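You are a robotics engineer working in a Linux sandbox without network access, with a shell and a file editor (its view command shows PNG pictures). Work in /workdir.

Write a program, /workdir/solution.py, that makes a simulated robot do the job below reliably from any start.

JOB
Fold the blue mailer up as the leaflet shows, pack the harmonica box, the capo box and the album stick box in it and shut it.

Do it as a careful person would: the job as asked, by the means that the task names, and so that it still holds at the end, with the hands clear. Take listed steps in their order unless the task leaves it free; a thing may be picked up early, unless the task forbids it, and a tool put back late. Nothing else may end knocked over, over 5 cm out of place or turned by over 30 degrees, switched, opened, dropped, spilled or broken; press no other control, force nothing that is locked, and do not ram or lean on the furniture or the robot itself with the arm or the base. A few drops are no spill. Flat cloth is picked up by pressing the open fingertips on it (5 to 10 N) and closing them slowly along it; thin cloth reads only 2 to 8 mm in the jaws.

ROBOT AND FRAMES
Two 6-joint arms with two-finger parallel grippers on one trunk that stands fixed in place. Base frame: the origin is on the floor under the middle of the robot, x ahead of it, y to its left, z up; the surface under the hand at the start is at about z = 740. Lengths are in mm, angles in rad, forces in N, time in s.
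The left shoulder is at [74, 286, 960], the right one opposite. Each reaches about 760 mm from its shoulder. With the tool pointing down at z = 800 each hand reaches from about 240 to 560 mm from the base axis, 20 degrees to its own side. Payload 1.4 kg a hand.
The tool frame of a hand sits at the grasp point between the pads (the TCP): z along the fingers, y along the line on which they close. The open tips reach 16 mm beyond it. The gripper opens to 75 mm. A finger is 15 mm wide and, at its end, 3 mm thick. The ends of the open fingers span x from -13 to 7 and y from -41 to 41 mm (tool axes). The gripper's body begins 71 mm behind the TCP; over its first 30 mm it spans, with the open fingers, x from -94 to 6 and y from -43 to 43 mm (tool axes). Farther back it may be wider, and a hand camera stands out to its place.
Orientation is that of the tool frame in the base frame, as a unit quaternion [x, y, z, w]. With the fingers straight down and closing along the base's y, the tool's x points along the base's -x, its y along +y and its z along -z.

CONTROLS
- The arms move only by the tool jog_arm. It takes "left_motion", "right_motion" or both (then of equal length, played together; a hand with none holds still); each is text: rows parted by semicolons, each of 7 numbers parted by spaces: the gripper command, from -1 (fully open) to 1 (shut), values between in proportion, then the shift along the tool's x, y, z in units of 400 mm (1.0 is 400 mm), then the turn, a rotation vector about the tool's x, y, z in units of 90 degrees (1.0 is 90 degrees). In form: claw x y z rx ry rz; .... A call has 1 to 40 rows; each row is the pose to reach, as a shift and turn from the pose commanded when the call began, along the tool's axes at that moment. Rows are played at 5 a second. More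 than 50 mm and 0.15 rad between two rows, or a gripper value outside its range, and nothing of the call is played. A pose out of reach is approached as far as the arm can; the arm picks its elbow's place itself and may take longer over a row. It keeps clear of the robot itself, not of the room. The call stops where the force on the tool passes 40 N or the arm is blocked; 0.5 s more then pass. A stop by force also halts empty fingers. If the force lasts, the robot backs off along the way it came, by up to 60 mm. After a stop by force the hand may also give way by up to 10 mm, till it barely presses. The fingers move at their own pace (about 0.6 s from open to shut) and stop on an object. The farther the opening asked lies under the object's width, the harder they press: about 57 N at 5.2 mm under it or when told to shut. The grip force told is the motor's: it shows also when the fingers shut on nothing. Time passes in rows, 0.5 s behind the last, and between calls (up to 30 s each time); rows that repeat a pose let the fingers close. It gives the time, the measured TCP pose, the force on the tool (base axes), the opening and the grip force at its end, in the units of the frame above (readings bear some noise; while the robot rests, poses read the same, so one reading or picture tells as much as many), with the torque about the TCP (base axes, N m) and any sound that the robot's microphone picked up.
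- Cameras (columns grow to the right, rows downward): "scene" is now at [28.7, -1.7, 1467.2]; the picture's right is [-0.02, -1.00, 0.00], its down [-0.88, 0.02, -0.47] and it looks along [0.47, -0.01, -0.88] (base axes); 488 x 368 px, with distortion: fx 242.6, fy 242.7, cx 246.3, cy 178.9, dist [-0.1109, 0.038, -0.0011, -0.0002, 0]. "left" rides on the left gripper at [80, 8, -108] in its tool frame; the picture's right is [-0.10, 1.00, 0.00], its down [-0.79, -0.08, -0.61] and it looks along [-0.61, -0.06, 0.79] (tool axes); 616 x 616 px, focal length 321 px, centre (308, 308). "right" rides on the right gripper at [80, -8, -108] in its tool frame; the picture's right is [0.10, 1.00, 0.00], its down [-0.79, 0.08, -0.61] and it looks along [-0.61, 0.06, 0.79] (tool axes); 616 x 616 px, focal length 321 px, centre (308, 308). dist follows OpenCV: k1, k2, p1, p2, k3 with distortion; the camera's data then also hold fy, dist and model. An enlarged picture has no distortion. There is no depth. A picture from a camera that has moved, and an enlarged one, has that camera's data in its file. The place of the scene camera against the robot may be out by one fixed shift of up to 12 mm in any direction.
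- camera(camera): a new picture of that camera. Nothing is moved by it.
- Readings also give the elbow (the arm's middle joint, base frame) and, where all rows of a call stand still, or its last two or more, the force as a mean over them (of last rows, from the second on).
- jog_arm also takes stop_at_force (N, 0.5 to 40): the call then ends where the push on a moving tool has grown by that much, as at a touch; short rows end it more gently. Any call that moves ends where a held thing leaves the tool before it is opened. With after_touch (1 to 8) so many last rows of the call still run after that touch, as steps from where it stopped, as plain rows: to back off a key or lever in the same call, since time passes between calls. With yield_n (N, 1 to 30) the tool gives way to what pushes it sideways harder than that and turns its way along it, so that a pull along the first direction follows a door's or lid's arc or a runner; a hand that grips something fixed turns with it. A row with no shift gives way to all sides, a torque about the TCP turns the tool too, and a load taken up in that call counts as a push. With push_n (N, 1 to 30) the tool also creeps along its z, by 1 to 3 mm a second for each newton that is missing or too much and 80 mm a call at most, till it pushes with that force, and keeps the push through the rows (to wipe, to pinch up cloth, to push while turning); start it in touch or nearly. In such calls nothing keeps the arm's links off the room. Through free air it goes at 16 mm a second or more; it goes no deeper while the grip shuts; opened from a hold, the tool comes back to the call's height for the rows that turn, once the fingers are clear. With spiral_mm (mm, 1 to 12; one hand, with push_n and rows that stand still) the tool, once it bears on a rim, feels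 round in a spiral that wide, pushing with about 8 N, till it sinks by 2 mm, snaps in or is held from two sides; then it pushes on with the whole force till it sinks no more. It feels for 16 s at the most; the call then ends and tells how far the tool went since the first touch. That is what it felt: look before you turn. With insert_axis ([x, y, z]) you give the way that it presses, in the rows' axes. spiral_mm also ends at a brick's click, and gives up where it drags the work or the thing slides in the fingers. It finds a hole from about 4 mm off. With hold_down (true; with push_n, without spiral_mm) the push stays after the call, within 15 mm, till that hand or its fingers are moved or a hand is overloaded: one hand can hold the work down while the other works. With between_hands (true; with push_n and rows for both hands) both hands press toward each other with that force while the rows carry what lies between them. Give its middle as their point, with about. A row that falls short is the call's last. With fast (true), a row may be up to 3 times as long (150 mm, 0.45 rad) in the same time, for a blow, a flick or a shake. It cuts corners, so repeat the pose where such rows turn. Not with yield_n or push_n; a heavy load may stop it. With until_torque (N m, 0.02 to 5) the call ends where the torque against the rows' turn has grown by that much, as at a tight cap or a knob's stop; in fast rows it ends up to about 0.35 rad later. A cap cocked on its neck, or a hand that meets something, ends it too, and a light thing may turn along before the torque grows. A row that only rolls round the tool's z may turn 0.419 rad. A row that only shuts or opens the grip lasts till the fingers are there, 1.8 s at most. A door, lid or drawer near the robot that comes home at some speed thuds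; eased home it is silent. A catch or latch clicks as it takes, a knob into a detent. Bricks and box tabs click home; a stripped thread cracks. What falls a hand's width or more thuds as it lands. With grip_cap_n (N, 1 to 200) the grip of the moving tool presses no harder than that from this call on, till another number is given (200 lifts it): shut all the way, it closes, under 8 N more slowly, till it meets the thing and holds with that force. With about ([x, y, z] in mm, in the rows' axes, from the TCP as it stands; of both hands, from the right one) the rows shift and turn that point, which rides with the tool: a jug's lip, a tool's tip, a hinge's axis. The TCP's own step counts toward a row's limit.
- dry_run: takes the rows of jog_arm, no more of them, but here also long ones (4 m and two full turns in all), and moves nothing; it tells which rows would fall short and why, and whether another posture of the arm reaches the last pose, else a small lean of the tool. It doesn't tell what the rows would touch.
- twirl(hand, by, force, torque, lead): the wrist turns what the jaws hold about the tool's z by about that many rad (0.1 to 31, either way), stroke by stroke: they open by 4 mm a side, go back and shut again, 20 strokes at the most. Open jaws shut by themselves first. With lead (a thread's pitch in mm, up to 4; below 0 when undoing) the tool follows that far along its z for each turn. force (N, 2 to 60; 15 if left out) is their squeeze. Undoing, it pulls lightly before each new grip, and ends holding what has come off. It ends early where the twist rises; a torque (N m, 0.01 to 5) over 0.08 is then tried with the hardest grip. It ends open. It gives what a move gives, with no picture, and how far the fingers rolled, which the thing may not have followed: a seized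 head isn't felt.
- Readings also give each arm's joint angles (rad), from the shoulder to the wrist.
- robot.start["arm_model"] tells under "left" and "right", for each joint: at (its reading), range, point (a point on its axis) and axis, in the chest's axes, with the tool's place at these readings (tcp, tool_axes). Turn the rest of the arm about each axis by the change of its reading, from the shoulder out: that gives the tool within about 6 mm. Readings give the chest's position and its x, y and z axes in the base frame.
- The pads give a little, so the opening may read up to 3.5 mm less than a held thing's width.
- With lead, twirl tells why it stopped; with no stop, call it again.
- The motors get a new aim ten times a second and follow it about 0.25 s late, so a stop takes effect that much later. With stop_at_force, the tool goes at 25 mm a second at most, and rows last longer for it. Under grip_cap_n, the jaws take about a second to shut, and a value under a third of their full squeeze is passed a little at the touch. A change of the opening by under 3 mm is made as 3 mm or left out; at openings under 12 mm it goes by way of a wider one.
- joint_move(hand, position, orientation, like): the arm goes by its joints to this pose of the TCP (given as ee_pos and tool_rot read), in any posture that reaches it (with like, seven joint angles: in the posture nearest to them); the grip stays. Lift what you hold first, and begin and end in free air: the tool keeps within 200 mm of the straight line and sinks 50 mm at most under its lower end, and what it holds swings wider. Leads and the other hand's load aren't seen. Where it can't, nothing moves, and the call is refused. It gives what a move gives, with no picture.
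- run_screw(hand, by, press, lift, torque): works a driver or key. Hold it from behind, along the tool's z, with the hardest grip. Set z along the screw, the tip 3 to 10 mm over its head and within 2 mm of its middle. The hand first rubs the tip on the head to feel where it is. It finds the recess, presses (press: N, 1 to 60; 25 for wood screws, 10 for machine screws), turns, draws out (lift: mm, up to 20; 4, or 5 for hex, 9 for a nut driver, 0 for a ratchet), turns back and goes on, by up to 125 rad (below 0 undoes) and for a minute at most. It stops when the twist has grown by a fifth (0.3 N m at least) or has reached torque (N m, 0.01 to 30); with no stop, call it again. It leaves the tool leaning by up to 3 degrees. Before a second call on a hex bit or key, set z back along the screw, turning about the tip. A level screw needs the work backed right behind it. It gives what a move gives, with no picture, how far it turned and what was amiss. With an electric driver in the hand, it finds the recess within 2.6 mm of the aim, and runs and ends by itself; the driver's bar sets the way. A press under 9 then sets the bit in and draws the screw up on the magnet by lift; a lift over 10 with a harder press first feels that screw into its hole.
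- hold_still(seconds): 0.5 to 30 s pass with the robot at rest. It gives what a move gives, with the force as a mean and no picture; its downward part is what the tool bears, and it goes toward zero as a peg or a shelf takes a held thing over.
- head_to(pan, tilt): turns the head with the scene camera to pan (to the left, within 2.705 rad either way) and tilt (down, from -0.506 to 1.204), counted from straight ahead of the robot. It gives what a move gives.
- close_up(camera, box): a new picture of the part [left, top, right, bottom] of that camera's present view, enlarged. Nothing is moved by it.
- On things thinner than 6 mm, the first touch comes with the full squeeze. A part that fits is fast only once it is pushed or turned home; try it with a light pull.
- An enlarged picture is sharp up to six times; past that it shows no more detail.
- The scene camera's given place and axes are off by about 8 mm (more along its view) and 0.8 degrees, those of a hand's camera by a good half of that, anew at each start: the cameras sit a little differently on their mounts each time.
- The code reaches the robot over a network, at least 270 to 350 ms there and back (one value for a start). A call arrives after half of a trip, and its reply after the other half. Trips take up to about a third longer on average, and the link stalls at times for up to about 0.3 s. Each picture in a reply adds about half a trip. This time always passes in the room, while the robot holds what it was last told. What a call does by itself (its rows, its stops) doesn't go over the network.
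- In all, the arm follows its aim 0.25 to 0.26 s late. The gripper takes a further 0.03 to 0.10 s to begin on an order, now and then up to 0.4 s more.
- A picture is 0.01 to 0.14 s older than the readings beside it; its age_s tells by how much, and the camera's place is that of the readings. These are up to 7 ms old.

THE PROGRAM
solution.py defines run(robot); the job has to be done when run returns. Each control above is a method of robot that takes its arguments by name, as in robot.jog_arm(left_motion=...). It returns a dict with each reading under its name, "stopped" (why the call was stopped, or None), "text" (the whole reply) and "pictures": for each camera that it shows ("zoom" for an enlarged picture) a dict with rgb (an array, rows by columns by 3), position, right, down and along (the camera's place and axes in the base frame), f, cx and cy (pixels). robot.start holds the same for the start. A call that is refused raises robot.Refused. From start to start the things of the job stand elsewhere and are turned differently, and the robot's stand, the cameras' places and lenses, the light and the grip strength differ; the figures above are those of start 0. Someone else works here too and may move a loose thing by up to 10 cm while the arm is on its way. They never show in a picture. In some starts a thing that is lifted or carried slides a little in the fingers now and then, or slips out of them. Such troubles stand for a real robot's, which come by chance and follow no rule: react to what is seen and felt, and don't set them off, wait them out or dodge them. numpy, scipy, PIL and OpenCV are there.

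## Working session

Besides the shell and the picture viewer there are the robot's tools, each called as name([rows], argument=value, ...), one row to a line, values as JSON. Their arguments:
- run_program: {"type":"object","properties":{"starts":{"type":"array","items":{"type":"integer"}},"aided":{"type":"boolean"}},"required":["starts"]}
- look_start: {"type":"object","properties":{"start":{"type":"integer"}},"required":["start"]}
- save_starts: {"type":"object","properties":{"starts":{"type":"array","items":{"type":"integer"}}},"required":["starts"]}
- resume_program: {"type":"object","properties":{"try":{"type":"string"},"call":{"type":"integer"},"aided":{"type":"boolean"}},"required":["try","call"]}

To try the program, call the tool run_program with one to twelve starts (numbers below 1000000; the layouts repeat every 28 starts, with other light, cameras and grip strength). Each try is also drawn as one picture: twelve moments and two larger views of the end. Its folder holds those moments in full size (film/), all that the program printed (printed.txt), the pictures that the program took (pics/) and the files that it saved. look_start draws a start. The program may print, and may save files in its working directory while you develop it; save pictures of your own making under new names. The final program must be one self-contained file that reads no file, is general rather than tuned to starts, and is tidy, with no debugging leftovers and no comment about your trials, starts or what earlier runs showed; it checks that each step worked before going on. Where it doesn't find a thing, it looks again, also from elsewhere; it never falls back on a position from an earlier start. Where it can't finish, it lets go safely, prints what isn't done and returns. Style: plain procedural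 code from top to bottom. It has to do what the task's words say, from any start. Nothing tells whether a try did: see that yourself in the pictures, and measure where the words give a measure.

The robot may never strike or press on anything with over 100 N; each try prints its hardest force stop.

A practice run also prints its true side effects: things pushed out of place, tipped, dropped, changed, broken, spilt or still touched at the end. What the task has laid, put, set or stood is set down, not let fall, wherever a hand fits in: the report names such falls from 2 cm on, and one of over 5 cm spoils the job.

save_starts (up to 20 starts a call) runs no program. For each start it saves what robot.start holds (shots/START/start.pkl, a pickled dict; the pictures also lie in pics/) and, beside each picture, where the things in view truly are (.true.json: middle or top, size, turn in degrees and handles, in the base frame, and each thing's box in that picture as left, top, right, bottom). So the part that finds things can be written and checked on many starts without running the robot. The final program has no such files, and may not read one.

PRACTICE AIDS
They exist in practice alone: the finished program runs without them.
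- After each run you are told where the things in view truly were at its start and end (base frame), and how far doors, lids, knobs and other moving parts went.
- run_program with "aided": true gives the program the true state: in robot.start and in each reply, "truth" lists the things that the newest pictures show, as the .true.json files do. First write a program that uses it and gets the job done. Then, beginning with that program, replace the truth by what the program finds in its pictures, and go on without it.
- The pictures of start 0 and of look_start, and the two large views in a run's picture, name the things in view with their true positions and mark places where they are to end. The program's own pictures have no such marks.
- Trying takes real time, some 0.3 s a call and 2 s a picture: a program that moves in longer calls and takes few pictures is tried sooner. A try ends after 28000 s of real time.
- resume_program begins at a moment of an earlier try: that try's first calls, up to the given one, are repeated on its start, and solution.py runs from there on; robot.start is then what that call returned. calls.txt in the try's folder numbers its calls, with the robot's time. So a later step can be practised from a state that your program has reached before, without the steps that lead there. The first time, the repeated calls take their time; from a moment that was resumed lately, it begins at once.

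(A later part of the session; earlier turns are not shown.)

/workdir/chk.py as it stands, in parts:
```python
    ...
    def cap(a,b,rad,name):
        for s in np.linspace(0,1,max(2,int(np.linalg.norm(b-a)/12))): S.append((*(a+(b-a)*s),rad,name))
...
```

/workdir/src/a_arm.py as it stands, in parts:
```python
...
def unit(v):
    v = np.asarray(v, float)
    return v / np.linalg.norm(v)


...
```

```bash
cd /workdir && cat src/c_hands.py dbg.py chk.py mock.py t.py build.py
```

```text
# ---------------------------------------------------------------- hand work on the mailer

CREEP = 1.12  # how much farther sliding fingertips go than the card under them


def at(point, lean, grip=0.0, finger=0, force=(0, 0, 0), mirror=1):
    """A waypoint with a fingertip at a point of the mailer's frame.

    `lean` is (camera, tilt, pitch): the azimuth of the hand's camera side, the fingers' tilt from
    straight down toward a quarter turn left of it, and their pitch away from it.  `finger` is 0 for
    the middle between the tips, else +1 for the finger that a positive tilt lowers or -1 for the other.
    """
    camera, tilt, pitch = lean
    flip = np.array([mirror, 1, 1])
    x = heading(flip * [cos(camera), sin(camera), 0])
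    tool = np.column_stack([x, np.cross(-UP, x), -UP]) @ turn([1, 0, 0], mirror * tilt) @ turn([0, 1, 0], -pitch)
    tip = TIP + [0, mirror * finger * (grip / 2 + 1), 0]
    return place(flip * point) - tool @ tip, tool, grip, heading(flip * force)


def raised(waypoint, height):
    return waypoint[0] + height * UP, waypoint[1], waypoint[2], np.zeros(3)


def angles_for(hand, waypoint):
    q, miss = solve(hand, *waypoint[:2])
    if miss > 8:
        raise Trouble(f"a place is out of the {hand} hand's reach")
    return q, waypoint[2]


def go_to(**waypoints):
    travel(**{hand: angles_for(hand, waypoint) for hand, waypoint in waypoints.items()}, rest=0)


def rise(*hands, height=90):
    """Take the pressure off and go straight up."""
    move(**{hand: [raised((*aim(hand), None), 0), raised((*aim(hand), None), height)] for hand in hands}, rest=0)


def park(*hands):
    travel(**{hand: (park_angles(hand), 0.0) for hand in hands})


def bear_down(newtons, height=90, **waypoints):
    """Come down from above and press the fingertips on these places."""
    go_to(**{hand: raised(w, height) for hand, w in waypoints.items()})
    move(**{hand: raised(w, 9) for hand, w in waypoints.items()})
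    settle(*waypoints, within=1.5)
    move(**{hand: [w, (*w[:3], -newtons * UP)] for hand, w in waypoints.items()})


def reaching(hand, spot):
    """A waypoint with the shut fingers on a spot of the room, leaning outward as far as the reach needs."""
    away = (spot - STATE[hand]["point"][0]) * [1, 1, 0]
    across = np.cross(UP, unit(away))
    tool = turn(across, -np.interp(np.linalg.norm(away), [400, 540, 600], [0, 28, 44])) @ axes(-UP, across)
    return spot - tool @ TIP, tool, 0.0, np.zeros(3)


def along_slide(goal, what, beyond=CREEP):
    """What a function gives at each stage of a slide of the mailer to a new pose."""
    start = np.array(STATE["mailer"])
    stages = []
    for share in np.linspace(0, beyond, 2 + int(max(np.abs(goal - start) * [1, 1, 3]) / 20)):
        STATE["mailer"] = start + (goal - start) * share
        stages.append(what())
    STATE["mailer"] = start
    return stages


def slide(goal, **holds):
    """Press the hands on the mailer, each as its function gives, and slide it to a new pose."""
    ways = {hand: along_slide(goal, hold) for hand, hold in holds.items()}
    bear_down(10, **{hand: way[0] for hand, way in ways.items()})
    for hand, way in ways.items():
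        steps = np.diff([p + tool @ TIP for p, tool, _, _ in way], axis=0)
        ways[hand] = [(*w[:3], 10 * (0.45 * step / max(np.linalg.norm(step), 3) - UP)) for w, step in zip(way[1:], steps)]
    follow(6, True, **{hand: way + way[-1:] for hand, way in ways.items()})
    rise(*ways)


def slide_flat(goal, spots):
    """Slide the flat blank by the two of these spots that the hands reach best."""
    track = np.array(along_slide(goal, lambda: place(spots)))
    cost = {}
    for hand in HANDS:
        reach = np.linalg.norm((track - STATE[hand]["point"][0])[..., :2], axis=2)
        cost[hand] = (np.maximum(reach - 470, 0) + 4 * np.maximum(reach - 580, 0) + 4 * np.maximum(290 - reach, 0)
                      + 4 * np.maximum(290 - track[..., 0], 0)).max(0)
    apart = (track[:, :, None, 1] - track[:, None, :, 1]).min(0)
    total = cost["left"][:, None] + cost["right"] + 4 * np.maximum(150 - apart, 0) + 0.3 * np.maximum(300 - apart, 0)
    left, right = np.unravel_index(total.argmin(), total.shape)
    slide(goal, left=lambda: reaching("left", place(spots[left])), right=lambda: reaching("right", place(spots[right])))


def flip(hand, edge, out, camera, span, top):
    """Pinch a flat panel between its free edge and its face and roll the hand, so that it keeps a bend."""
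    way = np.sign(sin(out - camera))
    outward = np.array([cos(out), sin(out), 0])
    edge = np.array([*edge, CARD])

    def rolled(angle, width, foot, grip, newtons):
        middle = edge - outward * foot + (outward * cos(angle) + UP * sin(angle)) * width / 2
        return at(middle, (camera, way * angle, pitch), grip, force=-newtons * UP)

    for pitch in (0, 10, 20, 30):
        if max(solve(hand, *w[:2])[1] for w in (raised(rolled(0, span, span, 0, 0), 60), rolled(top, span, span, 0, 0))) < 2:
            break
    bear_down(20, 60, **{hand: rolled(-2.4, span + 3, span, span + 3, 0)})
    foot = span - 1.5
    move(**{hand: rolled(-2.4, span, foot, 0.0, 20)}, rest=8, grip_cap_n=12)
    for angle in (4, 20, top):
        move(**{hand: rolled(angle, span, foot, 0.0, 20)}, step=2)
        if opening(hand) < span - 14:
            break
    back = max(angle - 33, -2.4)
    move(**{hand: rolled(back, span, foot, 0.0, 20)}, step=4)
    move(**{hand: rolled(back, span, foot, OPEN, 0)}, rest=4, grip_cap_n=200)
    rise(hand)


def arc(wall, along, radius, angle):
    """A point that swings with a wall of the floor: `along` its crease, `radius` out and `angle` up."""
    _, crease, out, _ = PANELS[wall]
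    out = np.array([*out, 0.0])
    return np.array([*crease, CARD / 2]) + along * np.abs(np.cross(UP, out)) + radius * (out * cos(angle) + UP * sin(angle))


def swung(waypoint, wall, angle):
    """A waypoint carried round a wall's crease as if the hand were fixed to the wall."""
    _, crease, out, _ = PANELS[wall]
    pivot, step = place([*crease, CARD / 2]), turn(heading([out[1], -out[0], 0]), angle)
    return pivot + step @ (waypoint[0] - pivot), step @ waypoint[1], waypoint[2], step @ waypoint[3]


def carry(hand, goal, hold):
    """Grip a panel as the function `hold` gives and move the mailer by it to a new pose."""
    way = along_slide(goal, hold, 1.0)
    move(**{hand: (*way[0][:2], 8.0)})
    move(**{hand: (*way[0][:2], 0.0)}, rest=5, grip_cap_n=20)
    if not 0.8 < opening(hand) < 6:
        raise Trouble("the mailer was not gripped")
    move(**{hand: [(*w[:2], 0.0) for w in way[1:]]}, step=15)
    settle(hand, within=2)
    move(**{hand: (None, None, 30.0)}, rest=3, grip_cap_n=200)
    STATE["mailer"] = goal


# ======== practice only
import pickle, base64, zlib, traceback, time
np.set_printoptions(precision=1, suppress=True, linewidth=220)
DBG = {'n': 0, 'out': [], 'truth': {}, 'log': [], 'views': []}
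_call = call
def say(*a):
    DBG['out'].append(f"[{DBG['n']}] " + ' '.join(('%.1f' % x if isinstance(x, (float, np.floating)) else str(x)) for x in a))
def call(name, **kw):
    r = _call(name, **kw); DBG['n'] += 1
    if r.get('truth'): DBG['truth'] = {t['name']: t for t in r['truth']}
    for l in r['text'].split('\n'):
        if not l.startswith(('left_', 'right_', 'chest', 'head', 'clock', 'taken', 'left joints', 'right joints','stops so far')) and name not in ('close_up', 'camera'): say('  >>', l[:200])
    if r.get('stopped'): say('  >> STOP', r['stopped'])
    DBG['log'].append((DBG['n'], name, {h: (joints(h), STATE[h]['sent'], STATE[h]['goal'], opening(h)) for h in HANDS if h in STATE}, r.get('truth'), STATE.get('mailer')))
    return r
_scene_view, _hand_view = scene_view, hand_view
def keep(v):
    ok, b = cv2.imencode('.png', v['rgb'])
    DBG['views'].append(dict({k: x for k, x in v.items() if k != 'rgb'}, png=b, n=DBG['n'], truth=dict(DBG['truth']), mailer=np.array(STATE.get('mailer', 0)), folds=dict(STATE.get('folds', {})), arms={h: (true_chain(h, joints(h)), opening(h)) for h in HANDS}))
    return v
def scene_view(points=None): return keep(_scene_view(points))
def hand_view(hand): return keep(_hand_view(hand))
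def local(p):
    x, y, yaw = STATE['mailer']; return (np.asarray(p, float) - [x, y, TABLE]) @ turn(UP, yaw)
def true_mailer():
    T = DBG['truth']
    if 'blue mailer' not in T: return None
    b = T['blue mailer']; m = np.array([b['centre'][0], b['centre'][1], b['yaw']])
    if 'true0' not in STATE: STATE['true0'] = (m, np.array(STATE['mailer']))
    t0, m0 = STATE['true0']
    d = turn(UP, m0[2] - t0[2])[:2, :2] @ (m[:2] - t0[:2])
    return np.r_[m0[:2] + d, m0[2] + m[2] - t0[2]]
def ang(only=None):
    T = DBG['truth']; s = ' '.join(f"{k}={t['now']:.0f}" for k, t in sorted((''.join(w[0] for w in n[12:].split()), t) for n, t in T.items() if 'now' in t) if abs(t['now']) > 0.5 and (only is None or k in only))
    m = true_mailer()
    if m is not None:
        b = T['blue mailer']; d = np.r_[local([m[0], m[1], 0])[:2], m[2] - STATE['mailer'][2]]
        if np.abs(d).max() > 1.4 or b['tilt']: s += f" | off {d.round().astype(int)} tilt {b['tilt']} z{b['centre'][2]:.0f}"
    return s
def tip(h):
    p, R = pose(h); return local(p + R @ TIP)
def rp(h, *tag):
    p, R = pose(h); pa, Ra = aim(h); r = STATE['reading']
    F = np.array(r.get(h + '_mean force', r[h + '_ft_force'])) @ turn(UP, STATE['mailer'][2])
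    m = STATE.pop('miss', 0)
    say(*tag, h[0], 'tip', tip(h), 'err', local(p + R @ TIP) - local(pa + Ra @ TIP), 'F', F.round().astype(int), f"op {opening(h):.0f}", ('MISS %.0f' % m) if m > 1 else '', '|', ang())
def mark(name):
    st = {k: v for k, v in STATE.items() if k not in ('robot', 'reading')}
    st['scene'] = {k: v for k, v in st['scene'].items() if k != 'rgb'}
    pickle.dump((DBG['n'], st), open(f'mark_{name}.pkl', 'wb')); say('MARK', name)
def snap(u=0, v=0, z=30, r=130):
    return scene_view(place([[u + a * r, v + b * r * .7, z] for a in (-1, 1) for b in (-1, 1)]))
def run(robot):
    try:
        if RESUME:
            DBG['n'], st = pickle.loads(zlib.decompress(base64.b64decode(RESUME)))
            STATE.clear(); STATE.update(st); STATE.update(robot=robot, reading=robot.start)
            for h in HANDS: STATE[h].setdefault('force',np.zeros(3))
            call('hold_still', seconds=0.5)
        else:
            begin(robot)
        experiment()
    except BaseException:
        say(traceback.format_exc()); print(traceback.format_exc()[-600:])
    finally:
        open('out.txt', 'w').write('\n'.join(DBG['out']) + '\n')
        pickle.dump((DBG['log'], DBG['views']), open('log.pkl', 'wb'))
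def ftip(h,f):
    p,R=pose(h); return local(p+R@(TIP+[0,f*(opening(h)/2+1),0]))
def upd():
    m=true_mailer()
    if m is not None: STATE['mailer']=m
def now(n): return DBG['truth'].get('blue mailer '+n,{}).get('now',-99)
_rise=rise
def rise(*hands,**k):
    if STATE.get('verbose'):
        for h in hands: rp(h,'before rise')
    _rise(*hands,**k)

_lack=lack
def lack(h):
    l=_lack(h)
    if STATE.get('verbose'):
        say('   ',h[0],'tip',tip(h).round().astype(int),'lack',(l@turn(UP,STATE['mailer'][2])).round().astype(int),'ff',STATE[h]['force']@turn(UP,STATE['mailer'][2]),'op %.0f'%opening(h),ang(STATE['verbose']) if h==STATE.get('vh',h) else '')
    return l
FN={'front wall':'front','back wall':'back','lid':'lid','tuck flap':'flap'}
for _s in ('left','right'):
    FN.update({f'{_s} front ear':f'{_s} front ear',f'{_s} back ear':f'{_s} back ear',f'{_s} outer wall':f'{_s} outer',f'{_s} wall top':f'{_s} top',f'{_s} inner wall':f'{_s} inner',f'{_s} lid wing':f'{_s} wing'})
_call2=call
def call(name,**kw):
    r=_call2(name,**kw)
    for t in r.get('truth') or []:
        if 'now' in t and t['name'][12:] in FN: STATE.setdefault('seen',{})[FN[t['name'][12:]]]=t['now']
    return r
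def upd():
    m=true_mailer()
    if m is not None: STATE['mailer']=m
    STATE['folds']=dict(STATE.get('seen',{}))
def need(ok,what):
    if not ok: raise Trouble(what)
def ang(only=None):
    T = DBG['truth']; s = ' '.join(f"{k}={t['now']:.0f}" for k, t in sorted((''.join(w[0] for w in n[12:].split()), t) for n, t in T.items() if 'now' in t) if (abs(t['now']) > 2.5 if only is None else k in only))
    m = true_mailer()
    if m is not None:
        b = T['blue mailer']; d = np.r_[local([m[0], m[1], 0])[:2], m[2] - STATE['mailer'][2]]
        if np.abs(d).max() > 1.9 or b['tilt']: s += f" | off {d.round().astype(int)} tilt {b['tilt']}"
    return s
# offline geometry checker
from off import *
from scipy.spatial import cKDTree
def _poly_pts(poly,st):
    poly=np.array(poly,np.float32); lo,hi=poly.min(0),poly.max(0); out=[]
    for a,b in zip(poly,np.roll(poly,-1,0)):
        n=max(1,int(np.linalg.norm(b-a)/st)); out+=[a+(b-a)*i/n for i in range(n)]
    for x in np.arange(lo[0]+st/2,hi[0],st):
        for y in np.arange(lo[1]+st/2,hi[1],st):
            if cv2.pointPolygonTest(poly,(float(x),float(y)),True)>st/3: out.append((x,y))
    return np.array(out)
def _box(lo,hi,st=9):
    g=[np.linspace(a,b,max(2,int((b-a)/st)+2)) for a,b in zip(lo,hi)]
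    P=np.array(np.meshgrid(*g)).reshape(3,-1).T
    return P[((P==lo)|(P==hi)).any(1)]
FP=_poly_pts([(7,16),(-5,16),(-50,-37),(-75,-52),(-75,-62),(7,-62)],5)
FT=np.interp(-FP[:,1],[-16,14,62],[2.2,8,26])
BODY=_box((-98,-50,-95),(7,50,-62))
CAM=np.vstack([_box((-20,-7,-135),(85,7,-122)),_box((74,-15,-142),(108,15,-108))])
def gripper(hand,g):
    f=[np.column_stack([FP[:,0],s*(g/2+t*FT),FP[:,1]]) for s in (1,-1) for t in (0,1)]
    cam=CAM+[0,8 if hand=='left' else -8,0]*(CAM[:,:1]>70)
    P=np.vstack(f+[BODY,cam]); n=len(FP)
    tag=np.array(['fing']*4*n+['body']*len(BODY)+['cam']*len(CAM),dtype='U6'); tag[:4*n][np.tile(FP[:,1]>-2,4)]='tip'
    return P,tag
def arm_cloud(hand,q,g,true=True):
    p,R,J,A=(true_chain if true else chain)(hand,q)
    P,tag=gripper(hand,g); P=p+P@R.T; r=np.zeros(len(P))
    S=[]
    def cap(a,b,rad,name):
        for s in np.linspace(0,1,max(2,int(np.linalg.norm(b-a)/12))): S.append((*(a+(b-a)*s),rad,name))
    w=p+R@[-44.1,0,-166.3]
    cap(p+R@[-44.1,0,-110],w,31,'mot')
    cap(w,w-A[4]*58,33,'j5')
    d=unit(J[3]-w)
    cap(w-A[4]*58,J[3]-A[4]*30,30,'j5')
    cap(J[3]-A[3]*14,J[3]+A[3]*14,33,'j4')
    # forearm: 245 along, 60 across
    e=J[3]-J[2]; a=np.arctan2(60,245); ax=spin(A[3]*a)@unit(e); ax2=spin(-A[3]*a)@unit(e)
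    up=J[3]-245*(ax if ax[2]<ax2[2] else ax2)
    cap(up,J[3],30,'fore'); cap(J[2],up,45,'elb'); cap(J[1],J[2],33,'upper')
    P=np.vstack([P,[s[:3] for s in S]]); r=np.r_[r,[s[3] for s in S]]; tag=np.r_[tag,[s[4] for s in S]]
    return P,r,tag
def arm_arm(a,b):
    from scipy.spatial.distance import cdist
    d=cdist(a[0][::1],b[0][::1])-a[1][:,None]-b[1][None]; i,j=np.unravel_index(d.argmin(),d.shape)
    return d[i,j],a[2][i],b[2][j]
def arm_plate(a,x=165,z=866):
    d=np.hypot(np.maximum(a[0][:,0]-x,0),np.maximum(np.abs(a[0][:,2]-z+10)-10,0))-a[1]; d[a[2]=='upper']=999
    return d.min(),a[2][d.argmin()]
def panel_dist(P,name,folds):
    o=folded(name,[[0,0,0],[1,0,0],[0,1,0],[0,0,1]],folds); L=(P-o[0])@(o[1:]-o[0]).T
    poly=np.array(PANELS[name][3],float); a,b=poly,np.roll(poly,-1,0); e=b-a
    w=L[:,None,:2]-a; t=np.clip((w*e).sum(2)/(e*e).sum(1),0,1); d=np.linalg.norm(w-t[...,None]*e,axis=2).min(1)
    ins=(e[:,0]*w[...,1]-e[:,1]*w[...,0]>=0).all(1)
    return np.hypot(np.where(ins,0,d),L[:,2])-1.4
def loc(p):
    x,y,yaw=STATE['mailer']; return (np.asarray(p,float)-[x,y,TABLE])@turn(UP,yaw)
def arm_card(c,folds,touch=()):
    P=loc(c[0]); best=(999,'','')
    for n in PANELS:
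        d=panel_dist(P,n,folds)-c[1]
        flat=abs(folded(n,np.c_[np.array(PANELS[n][3]),np.zeros(len(PANELS[n][3]))],folds)[:,2]).max()<2
        if n in touch or flat: d[(c[2]=='tip')|(c[2]=='fing')]=999
        if d.min()<best[0]: best=(d.min(),str(c[2][d.argmin()]),n)
    d=P[:,2]-c[1]; d[c[2]=='tip']=999; d[(c[2]=='fing')]+=3
    if d.min()<best[0]: best=(d.min(),str(c[2][d.argmin()]),'table')
    return best
def setm(x,y,psi): STATE['mailer']=np.array([x,y,psi-90.])
def T(u,v,z,zd,yd,g=0,f=0,F=(0,0,0)):
    R=axes(heading(zd),heading(yd)); return (place([u,v,z])-R@(TIP+[0,f*(g/2+1),0]),R,g,heading(F))
def jmargin(h,q):
    r=STATE[h]['range']; m=np.minimum(q-r[:,0],r[:,1]-q); m[2]=min(m[2],q[2]-0.25); return m.min(),int(m.argmin())+1
def check(h,way,other=None,q=None):
    # way: list of (waypoint, folds, touch)
    out=dict(miss=0,jm=(9,0),card=(999,),plate=(999,),arm=(999,))
    for k,(w,folds,touch) in enumerate(way):
        q,m=solve(h,w[0],w[1],q); c=arm_cloud(h,q,w[2])
        out['miss']=max(out['miss'],m); out['jm']=min(out['jm'],jmargin(h,q)+(k,))
        out['card']=min(out['card'],arm_card(c,folds,touch)+(k,)); out['plate']=min(out['plate'],arm_plate(c)+(k,))
        if other is not None: out['arm']=min(out['arm'],arm_arm(c,other)+(k,))
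    return out
def fmt(o):
    f=lambda t:' '.join('%.2g'%x if isinstance(x,float) and abs(x)<3 else '%.0f'%x if isinstance(x,float) else str(x) for x in t)
    return f"miss {o['miss']:.0f} | jm {f(o['jm'])} | card {f(o['card'])} | plate {f(o['plate'])}"+(f" | arm {f(o['arm'])}" if o['arm'][0]<999 else '')
def tool(az,tilt,roll):
    z=np.array([cos(az)*sin(tilt),sin(az)*sin(tilt),-cos(tilt)]); y=np.array([-sin(az),cos(az),0])
    return z,turn(z,roll)@y
def W(p,o,g=0,f=0): return T(*p,*tool(*o),g,f)
def score(o): return min(o['card'][0],o['plate'][0]-10,o['arm'][0]-10,o['jm'][0]*150-o['miss']*3)
def cloud(h,w): return arm_cloud(h,solve(h,w[0],w[1])[0],w[2])
NAMES={'front wall':'front','back wall':'back','lid':'lid','tuck flap':'flap','lid flap':'flap'}
for _s in ('left','right'):
    NAMES.update({f'{_s} front ear':f'{_s} front ear',f'{_s} back ear':f'{_s} back ear',f'{_s} outer wall':f'{_s} outer',f'{_s} wall top':f'{_s} top',f'{_s} inner wall':f'{_s} inner',f'{_s} lid wing':f'{_s} wing'})
def replay(run,mark_run,mark,calls,hands=HANDS,near=6,folds={}):
    L,V=loadrun(run); loadmark(mark_run,mark); t0,m0=STATE["true0"]; folds=dict(folds)
    for n,name,a,tr,m in L:
        T={t['name']:t for t in tr or []}
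        for k,t in T.items():
            if 'now' in t and k[12:] in NAMES: folds[NAMES[k[12:]]]=t['now']
        if 'blue mailer' in T:
            b=T['blue mailer']; mm=np.array([*b['centre'][:2],b['yaw']]); d=turn(UP,m0[2]-t0[2])[:2,:2]@(mm[:2]-t0[:2]); STATE['mailer']=np.r_[m0[:2]+d,m0[2]+mm[2]-t0[2]]
        if n in calls:
            print(n,{k:v for k,v in folds.items() if abs(v)>2})
            C={h:arm_cloud(h,a[h][0],a[h][3]) for h in HANDS}
            for h in hands:
                c=C[h]; P=loc(c[0]); p,R=true_chain(h,a[h][0])[:2]
                print('  ',h,'tips',[loc(p+R@(TIP+[0,f*(a[h][3]/2+1),0])) for f in (1,-1)],'z',(R[:,2]@turn(UP,STATE['mailer'][2])).round(2)*100,'lag',((a[h][1]-a[h][0])*1000).round())
                for nme in PANELS:
                    d=panel_dist(P,nme,folds)-c[1]
                    if d.min()<near: i=d.argmin(); print('      ',nme,'%.1f'%d[i],c[2][i],P[i],'tool',(c[0][i]-p)@R)
            print('   arms',arm_arm(C['left'],C['right']))
from chk import *
import chk, off, inspect
G=off.__dict__
REC=[]; OPT=dict(card=True,ignore=())
def _where():
    for f in inspect.stack(0)[2:]:
        if f.function not in ('move','travel','go_to','rise','park','play','bear_down','<dictcomp>','_where','send'): return f"{f.function}:{f.lineno}"
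def _play(paths,rest=2,**o):
    n=len(next(iter(paths.values()))); w=_where(); rec=dict(w=w,miss=STATE.pop('miss',0),jm=(9,0),card=(999,),plate=(999,),arm=(999,))
    for k in sorted(set(list(range(0,n,2))+[n-1])):
        for h,p in paths.items(): STATE[h].update(goal=p[k][0],sent=p[k][0],grip=p[k][1],force=p[k][2])
        if OPT.get('fast'):
            for h in paths: rec['jm']=min(rec['jm'],jmargin(h,STATE[h]['goal']))
            continue
        c={h:arm_cloud(h,STATE[h]['goal'],STATE[h]['grip']) for h in HANDS}
        for h in paths:
            rec['jm']=min(rec['jm'],jmargin(h,STATE[h]['goal'])); rec['plate']=min(rec['plate'],arm_plate(c[h]))
            if OPT['card']: rec['card']=min(rec['card'],arm_card(c[h],STATE['folds'],OPT['ignore']))
        rec['arm']=min(rec['arm'],arm_arm(c['left'],c['right']))
        if any(np.linalg.norm(STATE[h]['force'])>5 for h in HANDS):
            c={h:arm_cloud(h,STATE[h]['goal']+strain(h,STATE[h]['goal'],STATE[h]['force']),STATE[h]['grip']) for h in HANDS}
            d=arm_arm(c['left'],c['right']); rec['arm']=min(rec['arm'],(d[0],d[1]+'*',d[2]))
            for h in paths: d=arm_plate(c[h]); rec['plate']=min(rec['plate'],(d[0],d[1]+'*'))
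    REC.append(rec); return True
G['play']=_play; G['settle']=lambda *a,**k:None; G['joints']=lambda h:STATE[h]['goal']; G['opening']=lambda h:75
def reset(x,y,psi,folds={}):
    setm(x,y,psi); STATE['folds']=dict(folds); REC.clear(); STATE.pop('miss',0)
    for h in HANDS: STATE[h].update(goal=park_angles(h),sent=park_angles(h),grip=0.,force=np.zeros(3))
def total():
    o=dict(miss=max(r['miss'] for r in REC),**{k:min(r[k] for r in REC) for k in ('jm','card','plate','arm')}); return o
def show(all=False):
    for r in REC:
        if all or r['miss']>2 or r['card'][0]<3 or r['plate'][0]<20 or r['arm'][0]<20: print('  ',r['w'],fmt(r))
_j=off.joints
G['joints']=lambda h:np.array(STATE['reading'][h+'_joint angles'])[JOINTS]
start(0)
G['joints']=lambda h:STATE[h]['goal']
play=_play
def jump(h,w,**folds):
    STATE['folds'].update({k.replace('_',' '):v for k,v in folds.items()})
    q,m=solve(h,*w[:2],STATE[h]['goal']); STATE['miss']=m; _play({h:[(q,w[2],w[3])]})
def say(*a): pass
rp=snap=upd=mark=ftip=ang=lambda *a,**k:0
call=G['call']=lambda *a,**k:{}
now=lambda n:90
G['lack']=lambda h:np.zeros(3)
from mock import *
import mock
hand_view=scene_view=lambda *a:0
exec(open('e.py').read())
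reset(430,170,7,{'back':80,'front':82,'left wing':20,'left inner':17,'right inner':22,'right front ear':85,'right back ear':85})
jump('left',at((-62,-5,CARD),(180,0,30))); jump('right',at((190,0,70),(-90,-50,20))); REC.clear()
experiment(); show(True); print(fmt(total()))
import sys,glob,pickle,zlib,base64
src=''.join(open(f).read() for f in sorted(glob.glob('/workdir/src/*.py')))
if len(sys.argv)>1 and sys.argv[1]!='final':
    res='None'
    if len(sys.argv)>2:
        d=glob.glob(f'/workdir/runs/{sys.argv[2]}*')[0]
        b=open(f'{d}/mark_{sys.argv[3]}.pkl','rb').read()
        res=repr(base64.b64encode(zlib.compress(b)).decode()); print('try',d.split('/')[-1],'call',pickle.loads(b)[0])
    src+=open('/workdir/dbg.py').read()+f'RESUME={res}\n'+open(sys.argv[1]).read()
open('/workdir/solution.py','w').write(src)
compile(src,'solution.py','exec')
```

```bash
cd /workdir && cat src/b_see.py off.py t2.py
```

```text
# ---------------------------------------------------------------- cameras

# Free edges of the flat blank's right half, as runs of (u, v) with the card on their left.
BLANK_EDGES = [
    [(11, -131.8), (100.5, -131.8)],
    [(100.5, -130), (130, -127.7), (154.4, -114), (154.4, -66)],
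    [(156, -60.2), (176.6, -60.2)],
    [(176.6, -56.3), (253.3, -53), (253.3, -43)],
    [(253.3, -18), (253.3, 18)],
    [(253.3, 43), (253.3, 53), (176.6, 56.4)],
    [(176.6, 60.3), (156, 60.3)],
    [(154.4, 66), (154.4, 114.3), (130, 128.1), (115, 129.4)],
    [(125.8, 145.2), (135.9, 154.2), (145.6, 166.6), (155, 181.6), (155, 215.7), (92.3, 238.4)],
    [(87.2, 247), (87.2, 288)],
    [(64, 310.9), (0, 310.9)],
]
CAMERA_AT = {"left": np.array([80.0, 8.0, -108.0]), "right": np.array([80.0, -8.0, -108.0])}


def view_of(picture):
    """A camera as a dict with its place, its axes as columns, and its lens."""
    view = {key: picture[key] for key in ("rgb", "f", "cx", "cy", "fy", "dist") if key in picture}
    columns = np.column_stack([picture["right"], picture["down"], picture["along"]])
    view.update(at=np.array(picture["position"], float), axes=Rotation.from_matrix(columns).as_matrix())
    return view


def project(view, points):
    x, y, depth = ((np.atleast_2d(points) - view["at"]) @ view["axes"]).T
    depth = np.maximum(depth, 1e-3)
    x, y = x / depth, y / depth
    if "dist" in view:
        k1, k2, p1, p2, k3 = view["dist"]
        r2 = x * x + y * y
        scale = 1 + k1 * r2 + k2 * r2 ** 2 + k3 * r2 ** 3
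        x, y = (x * scale + 2 * p1 * x * y + p2 * (r2 + 2 * x * x),
                y * scale + p1 * (r2 + 2 * y * y) + 2 * p2 * x * y)
    return np.column_stack([view["cx"] + view["f"] * x, view["cy"] + view.get("fy", view["f"]) * y])


def nudged(view, change):
    return dict(view, at=view["at"] + change[:3], axes=spin(change[3:]) @ view["axes"])


def scene_view(points=None):
    """A picture of the scene camera, enlarged round these points if any are given."""
    if points is None:
        picture = call("camera", camera="scene")["pictures"]["scene"]
    else:
        pixels = project(STATE["scene"], points)
        low, high = pixels.min(0) - 4, pixels.max(0) + 4
        size = STATE["scene_size"]
        half = np.clip(((high - low) / size).max(), 1 / 6, 1) * size / 2
        middle = np.clip((low + high) / 2, half, size - half)
        box = np.round(np.r_[middle - half, middle + half]).astype(int)
        picture = call("close_up", camera="scene", box=box.tolist())["pictures"]["zoom"]
    return dict(view_of(picture), at=STATE["scene"]["at"], axes=STATE["scene"]["axes"])


def hand_camera(hand, q, errors=None):
    """Place and axes of a hand's camera at these joint angles."""
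    errors = STATE[hand]["errors"] if errors is None else errors
    p, tool = true_chain(hand, q, errors)[:2]
    at, looks = STATE[hand]["camera"]
    return p + tool @ (at + errors[12:15]), tool @ spin(errors[15:18]) @ looks


def hand_view(hand):
    view = view_of(call("camera", camera=hand)["pictures"][hand])
    view["at"], view["axes"] = hand_camera(hand, joints(hand))
    view["hand"], view["joints"], view["opening"] = hand, joints(hand), opening(hand)
    return view


def blueness(rgb):
    soft = cv2.GaussianBlur(rgb.astype(np.float32), (0, 0), 0.8)
    return (soft[..., 2] - soft[..., 0]) / (soft[..., 2] + soft[..., 0] + 12), soft[..., 0]


def from_above(view, image, height, corner, size, grain):
    """An image laid out on a level plane: rows along x and columns along y from `corner`."""
    x, y = np.meshgrid(corner[0] + grain * np.arange(size[0]), corner[1] + grain * np.arange(size[1]), indexing="ij")
    pixels = project(view, np.column_stack([x.ravel(), y.ravel(), np.full(x.size, height)])) - 0.5
    pixels = pixels.reshape(*size, 2).astype(np.float32)
    return cv2.remap(image, pixels[..., 0], pixels[..., 1], cv2.INTER_LINEAR)


def place(points):
    """From the mailer's frame to the room."""
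    x, y, yaw = STATE["mailer"]
    return np.asarray(points, float) @ turn(UP, yaw).T + [x, y, TABLE]


def heading(directions):
    """Directions from the mailer's frame to the room."""
    return np.asarray(directions, float) @ turn(UP, STATE["mailer"][2]).T


def blank_outline():
    points, outward = [], []
    for run in BLANK_EDGES:
        for a, b in zip(np.array(run[:-1], float), np.array(run[1:], float)):
            along = unit(b - a)
            for distance in np.arange(2.5, np.linalg.norm(b - a) - 2.4, 4):
                u, v = a + distance * along
                points += [(u, v, CARD), (-u, v, CARD)]
                outward += [(along[1], -along[0], 0), (-along[1], -along[0], 0)]
    return np.array(points), np.array(outward)


def find_blank(view):
    """Set the mailer's pose to where the blank's shape best covers the blue; gives the share covered."""
    grain, corner, size = 4.0, np.array([-100.0, -800.0]), (300, 400)
    blue = from_above(view, (blueness(view["rgb"])[0] > 0).astype(np.float32), TABLE + CARD, corner, size, grain)
    half = np.array([point for run in BLANK_EDGES for point in run], float)
    shape = np.vstack([half, half[::-1] * [-1, 1]])
    best = (-1, None)
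    for yaw in np.arange(-180, 180, 3.0):
        stamp = np.zeros((171, 171), np.float32)
        corners = (shape @ turn(UP, yaw)[:2, :2].T / grain + 85)[:, ::-1]
        cv2.fillPoly(stamp, [np.round(corners * 16).astype(np.int32)], 1.0, shift=4)
        cover = cv2.filter2D(blue, -1, stamp / stamp.sum(), borderType=cv2.BORDER_CONSTANT)
        cell = np.unravel_index(cover.argmax(), size)
        if cover[cell] > best[0]:
            best = (cover[cell], np.r_[corner + grain * np.array(cell), yaw])
    STATE["mailer"] = best[1]
    return best[0]


def blue_edges(view, points, outward, maps, reach):
    """Near each outline point, the pixel where blue card gives way to the table."""
    pixels = project(view, points)
    along = project(view, points + 0.5 * np.cross(UP, outward)) - pixels
    normal = np.column_stack([along[:, 1], -along[:, 0]])
    normal /= np.linalg.norm(normal, axis=1)[:, None] + 1e-9
    normal *= np.sign(((project(view, points + 0.5 * outward) - pixels) * normal).sum(1))[:, None]
    steps = np.arange(-reach - 4, reach + 4.01, 0.5)
    grid = pixels[:, None] + steps[None, :, None] * normal[:, None] - 0.5
    blue, red = (map_coordinates(m, [grid[..., 1], grid[..., 0]], order=1, cval=np.nan) for m in maps)
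    border = (blue[:, :-16] > 0) & (blue[:, 16:] < -0.2) & (red[:, 16:] > np.maximum(1.5 * red[:, :-16], 40))
    slope = np.nan_to_num(blue[:, 7:-9] - blue[:, 9:-7])
    score = slope * border * (1 - 0.3 * np.abs(steps[8:-8]) / max(reach, 30))
    each, peak = np.arange(len(points)), np.clip(score.argmax(1), 1, score.shape[1] - 2)
    before, top, after = (slope[each, peak + i] for i in (-1, 0, 1))
    offset = steps[8:-8][peak] + 0.5 * np.clip(0.5 * (after - before) / np.maximum(2 * top - before - after, 1e-6), -1, 1)
    return pixels + offset[:, None] * normal, normal, score[each, peak] > 0.02


def camera_on_blank(view, reaches):
    """The camera's pose from the flat blank's outline, with the fit's weight matrix; None if it fails."""
    points, outward = blank_outline()
    points, outward, maps = place(points), heading(outward), blueness(view["rgb"])
    for reach in reaches:
        found, normal, good = blue_edges(view, points, outward, maps, reach)
        if good.sum() < 50:
            return None

        def gaps(change):
            return ((project(nudged(view, change), points[good]) - found[good]) * normal[good]).sum(1)

        change = np.zeros(6)
        for k in range(6):
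            gap = gaps(change)
            slopes = np.column_stack([(gaps(change + d) - gap) / d.sum() for d in np.diag([0.1] * 3 + [1e-4] * 3)])
            weight = 1 / (1 + (gap / max(0.7, reach / (3 + 2 * k))) ** 2)
            firmness = slopes.T @ (slopes * weight[:, None])
            change -= np.linalg.solve(firmness + reach * np.diag([0.01] * 3 + [10] * 3), slopes.T @ (weight * gap))
        gap = gaps(change)
        view = nudged(view, change)
    if (np.abs(gap) < 1.2).sum() < max(60, 0.75 * len(gap)):
        return None
    return dict(view, firmness=firmness)


def fit_arm(hand, sights):
    """Joint offsets, mounting error and camera error that explain the camera poses seen."""
    spread = np.r_[[0.02, 0.025, 0.025, 0.06, 0.04, 0.03], [15, 12, 6], [0.008, 0.008, 0.015], [6] * 3, [0.007] * 3]
    usual = np.r_[np.zeros(10), -0.012, np.zeros(7)]
    floor = np.diag([0.4] * 3 + [0.002] * 3) ** 2
    whiten = [np.linalg.inv(np.linalg.cholesky(2 * np.linalg.inv(s["firmness"]) + floor)) for s in sights]

    def misfit(scaled):
        errors, rows = usual + scaled * spread, [scaled]
        for sight, weight in zip(sights, whiten):
            at, looks = hand_camera(hand, sight["joints"], errors)
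            rows.append(weight @ np.r_[at - sight["at"], spin_of(looks @ sight["axes"].T)])
        return np.concatenate(rows)

    fit = least_squares(misfit, (STATE[hand]["errors"] - usual) / spread, loss="soft_l1", f_scale=2.0, max_nfev=30)
    STATE[hand]["errors"] = usual + fit.x * spread
    return np.abs(fit.fun[18:]).reshape(-1, 6).max(1)


def calibrate_arm(hand):
    """Look at the flat blank from several sides and fit the arm's errors to the pictures."""
    side = 1 if hand == "right" else -1
    foot = STATE[hand]["point"][0]
    sights = []
    # tip place in the mailer's frame, lean outward and inward from the shoulder, roll
    for u, v, z, out, inward, roll in (
            (60, 40, 190, 0, 0, 0), (150, 40, 110, 10, 30, -60), (20, -10, 100, 35, 10, 0), (-30, 60, 120, 15, -25, 60),
            (60, 150, 110, 5, 0, -75), (130, 10, 90, -15, 35, 10), (40, 40, 130, 30, 20, 70), (80, 60, 90, 10, -20, -20),
            (100, 0, 160, 10, 0, 30), (0, 100, 160, 25, 10, -30), (120, 100, 150, 20, 0, 0)):
        p = place([side * u, v, z])
        p[0] = max(p[0], 290)
        ahead = unit((p - foot) * [1, 1, 0])
        across = np.cross(UP, ahead)
        for extra in (0, 10, 20, 30, 40):
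            tool = (turn(across, -out - extra) @ turn(ahead, side * inward) @ axes(-UP, across) @ turn(UP, side * roll))
            q, miss = solve(hand, p, tool, margin=0.15)
            if miss < 1:
                break
        if miss > 1 or not travel(**{hand: (q, 0.0)}, rest=4):
            continue
        note_lag(hand)
        sight = camera_on_blank(hand_view(hand), (45, 45, 25, 12, 6, 3, 3) if len(sights) < 3 else (25, 12, 6, 3, 3))
        if sight is not None:
            sights.append(sight)
            misfits = fit_arm(hand, sights)
        if len(sights) >= 8:
            break
    return len(sights) >= 5 and np.median(misfits) < 2.5 and (misfits > 5).sum() <= 1


def calibrate_scene():
    """Find the blank and set the scene camera's pose by its outline."""
    STATE["scene"] = view_of(call("camera", camera="scene")["pictures"]["scene"])
    STATE["scene_size"] = np.array(STATE["scene"]["rgb"].shape[1::-1], float)
    if find_blank(STATE["scene"]) < 0.6:
        return False
    outline = place(blank_outline()[0])
    view = camera_on_blank(scene_view(outline + 0.08 * (outline - outline.mean(0))), (14, 8, 4, 3, 3))
    if view is None:
        return False
    STATE["scene"].update(at=view["at"], axes=view["axes"])
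    return True


def begin(robot):
    STATE.clear()
    STATE.update(robot=robot, reading=robot.start)
    for hand in HANDS:
        set_up_arm(hand, robot.start)
        view = view_of(robot.start["pictures"][hand])
        p, tool = pose(hand)
        STATE[hand]["camera"] = (CAMERA_AT[hand], tool.T @ view["axes"])
        swing(hand, park_angles(hand))


def survey():
    """Find the blank and calibrate the cameras and arms on it."""
    for _ in range(3):
        if not calibrate_scene():
            continue
        for hand in HANDS[::-1]:
            good = calibrate_arm(hand)
            move(**{hand: (aim(hand)[0] + 60 * UP,)}, rest=0)
            travel(**{hand: (park_angles(hand), 0.0)})
            if not good:
                break
        else:
            return
    raise Trouble("the flat mailer was not found")
# offline helpers
import pickle,glob,sys,numpy as np,cv2
exec(''.join(open(f).read() for f in sorted(glob.glob('/workdir/src/*.py'))))
np.set_printoptions(precision=1,suppress=True,linewidth=220)
def start(s=0):
    st=pickle.load(open(f'/workdir/shots/{s}/start.pkl','rb')); STATE.update(reading=st)
    for h in HANDS: set_up_arm(h,st)
    return st
def rundir(r): return sorted(glob.glob('/workdir/runs/*'))[-1] if r=='last' else glob.glob(f'/workdir/runs/{r}*')[0]
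def loadrun(r):
    L,V=pickle.load(open(rundir(r)+'/log.pkl','rb'))
    for v in V: v['rgb']=cv2.imdecode(v['png'],1)
    return L,V
def loadmark(r,m):
    n,st=pickle.load(open(f'{rundir(r)}/mark_{m}.pkl','rb')); STATE.update(st); return n
from chk import *
start(0)
L,V=loadrun('045'); loadmark('036','ears')
q=L[-1][2]['left'][0]
c=arm_cloud('left',q,0); ims=[]
for v in V:
    im=cv2.imdecode(v['png'],1); im=(255*(im/255.)**0.5).astype('uint8')
    if im.shape[0]<600: 
        s=616/im.shape[0]; im=cv2.resize(im,None,fx=s,fy=s)[:616]
    else: s=1
    for P,r,t in zip(*c):
        if r>0 and t in ('j5','j4','mot'):
            px=project(v,P)[0]*s; d=(P-v['at'])@v['axes'][:,2]
            cv2.circle(im,tuple(int(x) for x in px),int(r*v['f']*s/d),{'j5':(255,0,0),'j4':(0,255,0),'mot':(255,255,0)}[t],1)
    ims.append(im)
cv2.imwrite('tmp/m.png',np.hstack([ims[0],ims[2]])[...,::-1]); cv2.imwrite('tmp/m2.png',ims[1][...,::-1])
```

```bash
cd /workdir && cat old/e_side044.py; echo ------; cat old/e_side036.py; echo -----; cat old/e_back.py; echo -----; cat old/e_ear.py; echo ----; tail -32 old/sol033.py
```

```text
def nudge(m=1):
    h='right' if m>0 else 'left'
    B=lambda u,a,F=0: at(folded('right wing',(u,196,-12),{'back':a}),(-90,-55,18),force=(0,-F,0),mirror=m)
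    move(**{h:[B(195,85),B(190,66),B(138,66)]}); rp(h,'behind')
    STATE['verbose']=('bw','fw','l','rlw')
    follow(3,**{h:[B(138,a,F) for a,F in ((78,0.2),(86,0.4),(93,0.6),(95,0.6))]}); STATE['verbose']=0
    call('hold_still',seconds=4)
    move(**{h:B(138,80)},step=4); rp(h,'eased')
    move(**{h:[B(138,72),B(195,72),B(195,100)]}); rp(h,'off'); upd()
    L=lambda v,z,F=0: at((55,v,z),(-20,-10,35),force=(0,F,0),mirror=m)
    move(**{h:[at((170,-60,110),(-60,-25,25),mirror=m),L(-100,100),L(-95,58)]}); rp(h,'front')
    STATE['verbose']=('bw','fw')
    follow(4,**{h:[L(v,58,F) for v,F in ((-72,0.5),(-64,1.5),(-63,1.5))]}); STATE['verbose']=0
    call('hold_still',seconds=4)
    move(**{h:L(-78,58)},step=3); move(**{h:[L(-95,58),L(-100,100),at((200,-60,110),(-60,-35,20),mirror=m)]}); rp(h,'off'); upd()
def side(m=1):
    h='right' if m>0 else 'left'; k=h[0]
    V=(k+'ow',k+'wt',k+'iw',k+'fe',k+'be','fw','bw')
    S=lambda u,z,T,p,g,F=(0,0,0),v=-8: at((u,v,z),(-90,-T,p),g,-1,F,m)
    go_to(**{h:S(275,70,52,8,40)}); move(**{h:S(262,8,52,8,40)}); settle(h); move(**{h:[S(262,5,52,8,40),S(235,5,52,8,40)]},step=10)
    A=lambda a,F=0,r=131: S(103.3+r*cos(a),1.4+r*sin(a),52,np.interp(a,[10,70],[8,27]),40,F*np.array([-sin(a),0,cos(a)]))
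    move(**{h:[A(a,min(a/30,1.2)) for a in (14,28,42,56,70,84,96,108)]},step=12); rp(h,'up')
    call('hold_still',seconds=5)
    move(**{h:[A(90),A(70),A(58),S(215,115,52,27,40),S(215,62,55,27,55,v=12)]}); rp(h,'outside')
    mark(k+'up')
    move(**{h:[S(u,62,55,30,55,(-F,0,0),12) for u,F in ((170,0),(150,1),(130,1.5),(116,2),(108,2))]},step=12)
    STATE['verbose']=V
    follow(4,**{h:[S(107,z,T,p,g,(-1.5,0,-1),12) for z,T,p,g in ((60,42,33,58),(56,30,36,58),(48,24,40,58),(38,24,42,58),(30,24,42,56))]})
    STATE['verbose']=0
    mark(k+'half')
    for g,T,z in ((44,20,29),(34,15,28),(27,11,26),(19,6,24),(14,1,22)):
        for _ in range(2):
            if move(**{h:S(106,z,T,42,g,v=12)},rest=3,step=3): break
        rp(h,g)
    STATE[h]['presses with']=PALM
    for z,F in ((17,6),(16,15),(15.5,24)):
        for _ in range(2):
            if move(**{h:S(106,z,0,42,13,(0,F*0.3,-F),12)},step=5,rest=10): break
        rp(h,F)
    for _ in range(2): call('hold_still',seconds=6); rp(h,'wait')
    move(**{h:(None,None,0.0)},rest=8,grip_cap_n=12); rp(h,'shut')
    move(**{h:(None,None,0.0)},rest=8,grip_cap_n=200); rp(h,'shut')
    mark('pressed')
    STATE[h]['presses with']=TIP
    move(**{h:S(106,22,0,42,16,v=12)},rest=4); rp(h,'open'); move(**{h:S(122,30,0,42,45,v=12)});  rp(h,'open'); rise(h,height=70); move(**{h:S(220,110,0,25,60)}); rp(h,'away')
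def experiment():
    upd(); STATE['cap']=0.27
    nudge(); mark('nudged')
    side()
    snap(30,0,50,190)
    mark('side')
------
def ear(end,top,m=1):
    t=-1 if end=='front' else 1
    h='right' if m>0 else 'left'
    name=f'{h} {end} ear'
    def E(a,r=45,F=0,lift=0):
        lean=(-90,-44,np.interp(a,[0,60,130],[12,27,38] if t>0 else [24,20,10]))
        off=np.interp(a,[20,90],[8,3])
        p=folded(name,[m*(100+r),t*(59+np.interp(a,[70,135],[28,9])),-off],{end:np.interp(a,[0,30],[STATE['folds'][end],87]),name:a})*[m,1,1]
        return at(p+lift*UP,lean,force=F*np.array([-sin(a),-t*cos(a),-0.3*(a>75)]),mirror=m)
    go_to(**{h:E(-8,85,0,40)})
    move(**{h:[E(-10,75),E(-17,47)]}); settle(h); rp(h,'behind ear')
    STATE['verbose']=(end[0]+'w',h[0]+end[0]+'e')
    follow(4,**{h:[E(a,45,np.clip(a/12,0,2.5)) for a in (5,18,32,46,60,75,90,105,118,130,top,top)]}); STATE['verbose']=0
    call('hold_still',seconds=7)
    move(**{h:[E(110,45,1),E(90),E(70),E(50,50,0,10),at((190,0,70),(-90,-50,20),mirror=m)]}); rp(h,'out')
def side(m=1):
    h='right' if m>0 else 'left'; k=h[0]
    V=(k+'ow',k+'wt',k+'iw',k+'fe',k+'be','fw','bw')
    S=lambda u,z,T,p,g,F=(0,0,0),v=-8: at((u,v,z),(-90,-T,p),g,-1,F,m)
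    go_to(**{h:S(275,70,52,8,40)}); move(**{h:S(262,8,52,8,40)}); settle(h); move(**{h:[S(262,5,52,8,40),S(235,5,52,8,40)]},step=10)
    A=lambda a,F=0,r=131: S(103.3+r*cos(a),1.4+r*sin(a),52,np.interp(a,[10,70],[8,27]),40,F*np.array([-sin(a),0,cos(a)]))
    move(**{h:[A(a,min(a/30,1.2)) for a in (14,28,42,56,70,84,96,108)]},step=12); rp(h,'up')
    call('hold_still',seconds=5)
    move(**{h:[A(90),A(70),A(58),S(215,115,52,27,40),S(215,62,55,25,55)]}); rp(h,'outside')
    mark(k+'up')
    move(**{h:[S(u,62,55,25,55,(-F,0,0)) for u,F in ((170,0),(150,1),(130,1.5),(116,2),(108,2))]},step=12)
    STATE['verbose']=V
    follow(4,**{h:[S(107,z,T,25,g,(-1.5,0,-1)) for z,T,g in ((60,42,58),(56,30,58),(48,24,58),(38,24,58),(30,24,56))]})
    STATE['verbose']=0
    for g,T in ((46,21),(36,16),(27,11),(19,6),(13,2)):
        move(**{h:S(105.5,28,T,25,g)},rest=3,step=3); rp(h,g)
    move(**{h:(S(105.5,28,0,25,9.6)[0],None,0.0)},rest=8,grip_cap_n=25); rp(h,'shut'); snap(60*m,0,50,150)
    move(**{h:(None,None,0.0)},rest=8,grip_cap_n=200); rp(h,'hard')
    mark(k+'squeezed')
    move(**{h:(None,None,20.0)},rest=4); rp(h,'open'); move(**{h:S(125,30,0,25,65)});  rp(h,'open'); rise(h,height=70); move(**{h:S(220,110,0,25,60)}); rp(h,'away')
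def experiment():
    STATE['seen']={'back':72.5,'front':84}
    rise('left',height=12); upd(); bear_down(22,14,left=at((5,-3,CARD),(180,0,30))); upd()
    ear('back',138); upd()
    ear('front',138); upd()
    rise('left',height=12); upd(); bear_down(18,14,left=at((-62,-5,CARD),(180,0,30))); upd()
    mark('ears')
    side()
    snap(30,0,50,190)
    mark('side')
-----
def experiment():
    rise('right',height=50); upd(); ho=(30,45,22)
    bear_down(15,60,right=at((68,-28,CARD),ho)); rp('right','hold'); upd()
    B=lambda u,r,a,F,pitch=15,down=0: at(arc('back',u,r,a),(-90,55,pitch),force=F*np.array([0,-sin(a),cos(a)])-down*UP)
    move(left=[B(-180,140,5,0),B(-75,140,5,0)],step=15); rp('left','under')
    for u,r,a,F,p in ((-75,140,30,1,15),(-75,135,55,2,15),(-72,115,75,2.5,10),(-68,95,95,3,0),(-65,90,116,3.5,0)):
        move(left=B(u,r,a,F,p),step=12); rp('left',a)
    snap(0,0,100,220); rp('right')
    move(left=B(-65,90,119,3,0,1.5),right=[at((68,-28,CARD),ho),at((72,-34,12),ho)]); rp('left')
    move(right=at((190,-110,50),ho)); rp('left','alone')
    for a in (130,140,148):
        move(left=B(-65,88,a,4,0,1),step=8); rp('left',a)
    snap(0,0,70,220)
    call('hold_still',seconds=8); rp('left')
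    move(left=[B(-65,90,130,2,0),B(-65,95,110,0,0),B(-65,100,80,0,0),B(-200,110,75,0,0)],step=15); rp('left','away')
    park('left','right'); say(ang()); snap(0,30,60,260)
    mark('back')
-----
def ear(end,top,m=1):
    t=-1 if end=='front' else 1
    h='right' if m>0 else 'left'
    name=f'{h} {end} ear'
    def E(a,r=45,F=0,lift=0):
        lean=(-90,-44,np.interp(a,[0,60,130],[12,27,38] if t>0 else [28,20,10]))
        off=np.interp(a,[20,90],[8,3])
        p=folded(name,[m*(100+r),t*(62+np.interp(a,[70,120],[8,14])),-off],{**STATE['folds'],name:a})*[m,1,1]
        p[2]=max(p[2],10)+lift
        return at(p,lean,force=F*np.array([-sin(a),-t*cos(a),0]),mirror=m)
    go_to(**{h:E(-8,85,0,60)})
    move(**{h:[E(-10,75,0,6),E(-17,47)]}); settle(h); rp(h,'behind ear')
    STATE['verbose']=(end[0]+'w',h[0]+end[0]+'e')
    follow(5,**{h:[E(a,45,np.clip(a/8,0,4)) for a in (5,18,32,46,60,75,90,105,118,top,top)]}); STATE['verbose']=0
    call('hold_still',seconds=7); snap(60*m,0,50,150)
    move(**{h:[E(110,45,2),E(90),E(70),E(50,50,0,20),at((190,0,70),(-90,-50,20),mirror=m)]}); rp(h,'out')
def experiment():
    STATE['seen']={'back':72.5,'front':84}
    rise('left',height=12); upd(); bear_down(22,14,left=at((5,0,CARD),(180,0,30))); upd()
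    ear('back',132); upd()
    ear('front',132); upd()
    snap(30,0,50,190)
    mark('ears')
----
    follow(right=[A(a,min(a/14,4)) for a in (12,24,36,48,60,72,84,96,108,120,130,138,143,143)])
    STATE['verbose']=0
    call('hold_still',seconds=8); snap(20,-40,40,170); rp('right')
    move(right=[A(125,2),A(110,1),A(90),A(78),A(78,0,95),at((150,-100,95),(0,10,40)),at((220,-80,95),(0,10,40))]); rp('right','away')
def ear(end,top,m=1):
    t=-1 if end=='front' else 1
    h='right' if m>0 else 'left'
    def E(a,r=42,F=0,z=35):
        lean=(0,0,30) if t<0 else (-90,-50,np.interp(a,[0,60,130],[12,27,40]))
        return at((100+r*cos(a)+4*sin(a),t*(62-r*sin(a)+4*cos(a)),z),lean,force=F*np.array([-sin(a),-t*cos(a),0]),mirror=m)
    go_to(**{h:E(5,110,0,70)})
    move(**{h:[E(-9,75),E(-14,44)]}); settle(h); rp(h,'behind ear')
    STATE['verbose']=('fw','bw',h[0]+end[0]+'e')
    follow(4,**{h:[E(a,42,np.clip(a/15,0,2)) for a in (10,30,50,70,90,110,top,top)]}); STATE['verbose']=0
    call('hold_still',seconds=7); snap(60*m,0,50,150)
    move(**{h:[E(100),E(70),at((150,-10,55),(0,0,30) if t<0 else (-90,-50,25),mirror=m),at((200,-10,80),(0,0,30) if t<0 else (-90,-50,25),mirror=m)]}); rp(h,'out')
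def experiment():
    upd(); say(STATE['mailer'])
    o=(-90,-52,8); I=lambda u,z,g=40: at((u,0,z),o,g,-1)
    go_to(right=I(275,70)); move(right=I(262,8)); settle('right'); move(right=[I(262,5),I(237,5)],step=10); rp('right','under',ftip('right',-1))
    H=lambda g=0: at((183.2+52*cos(34),0,1.4+52*sin(34)),o,g)
    move(right=H(20)); rp('right')
    carry('right',np.array([418,170,6-90.]),H); rp('right','carried')
    move(right=[at((262,0,55),o,30),at((275,0,80),o,30)]); upd(); say(STATE['mailer'],ang())
    mark('slid')
    front_wall(); need(now('front wall')>70 or now('front wall')==-99,'fw')
    rise('left',height=12); upd(); bear_down(22,14,left=at((-55,-5,CARD),(180,0,28))); upd()
    mark('front')
    ear('back',130); upd()
    ear('front',130); upd()
    snap(30,0,50,190)
    mark('ears')
```

```bash
cd /workdir && python3 - <<'E'
import re
s=open('chk.py').read()
s=s.replace("""    cap(w,w-A[4]*58,33,'j5')
    d=unit(J[3]-w)
    cap(w-A[4]*58,J[3]-A[4]*30,30,'j5')
""","""    cap(w,w+A[4]*70,31,'j5')
    cap(w+A[4]*60,J[3]+A[4]*45,28,'j5')
""")
open('chk.py','w').write(s)
E
python3 t2.py
```

```text
(no output)
```

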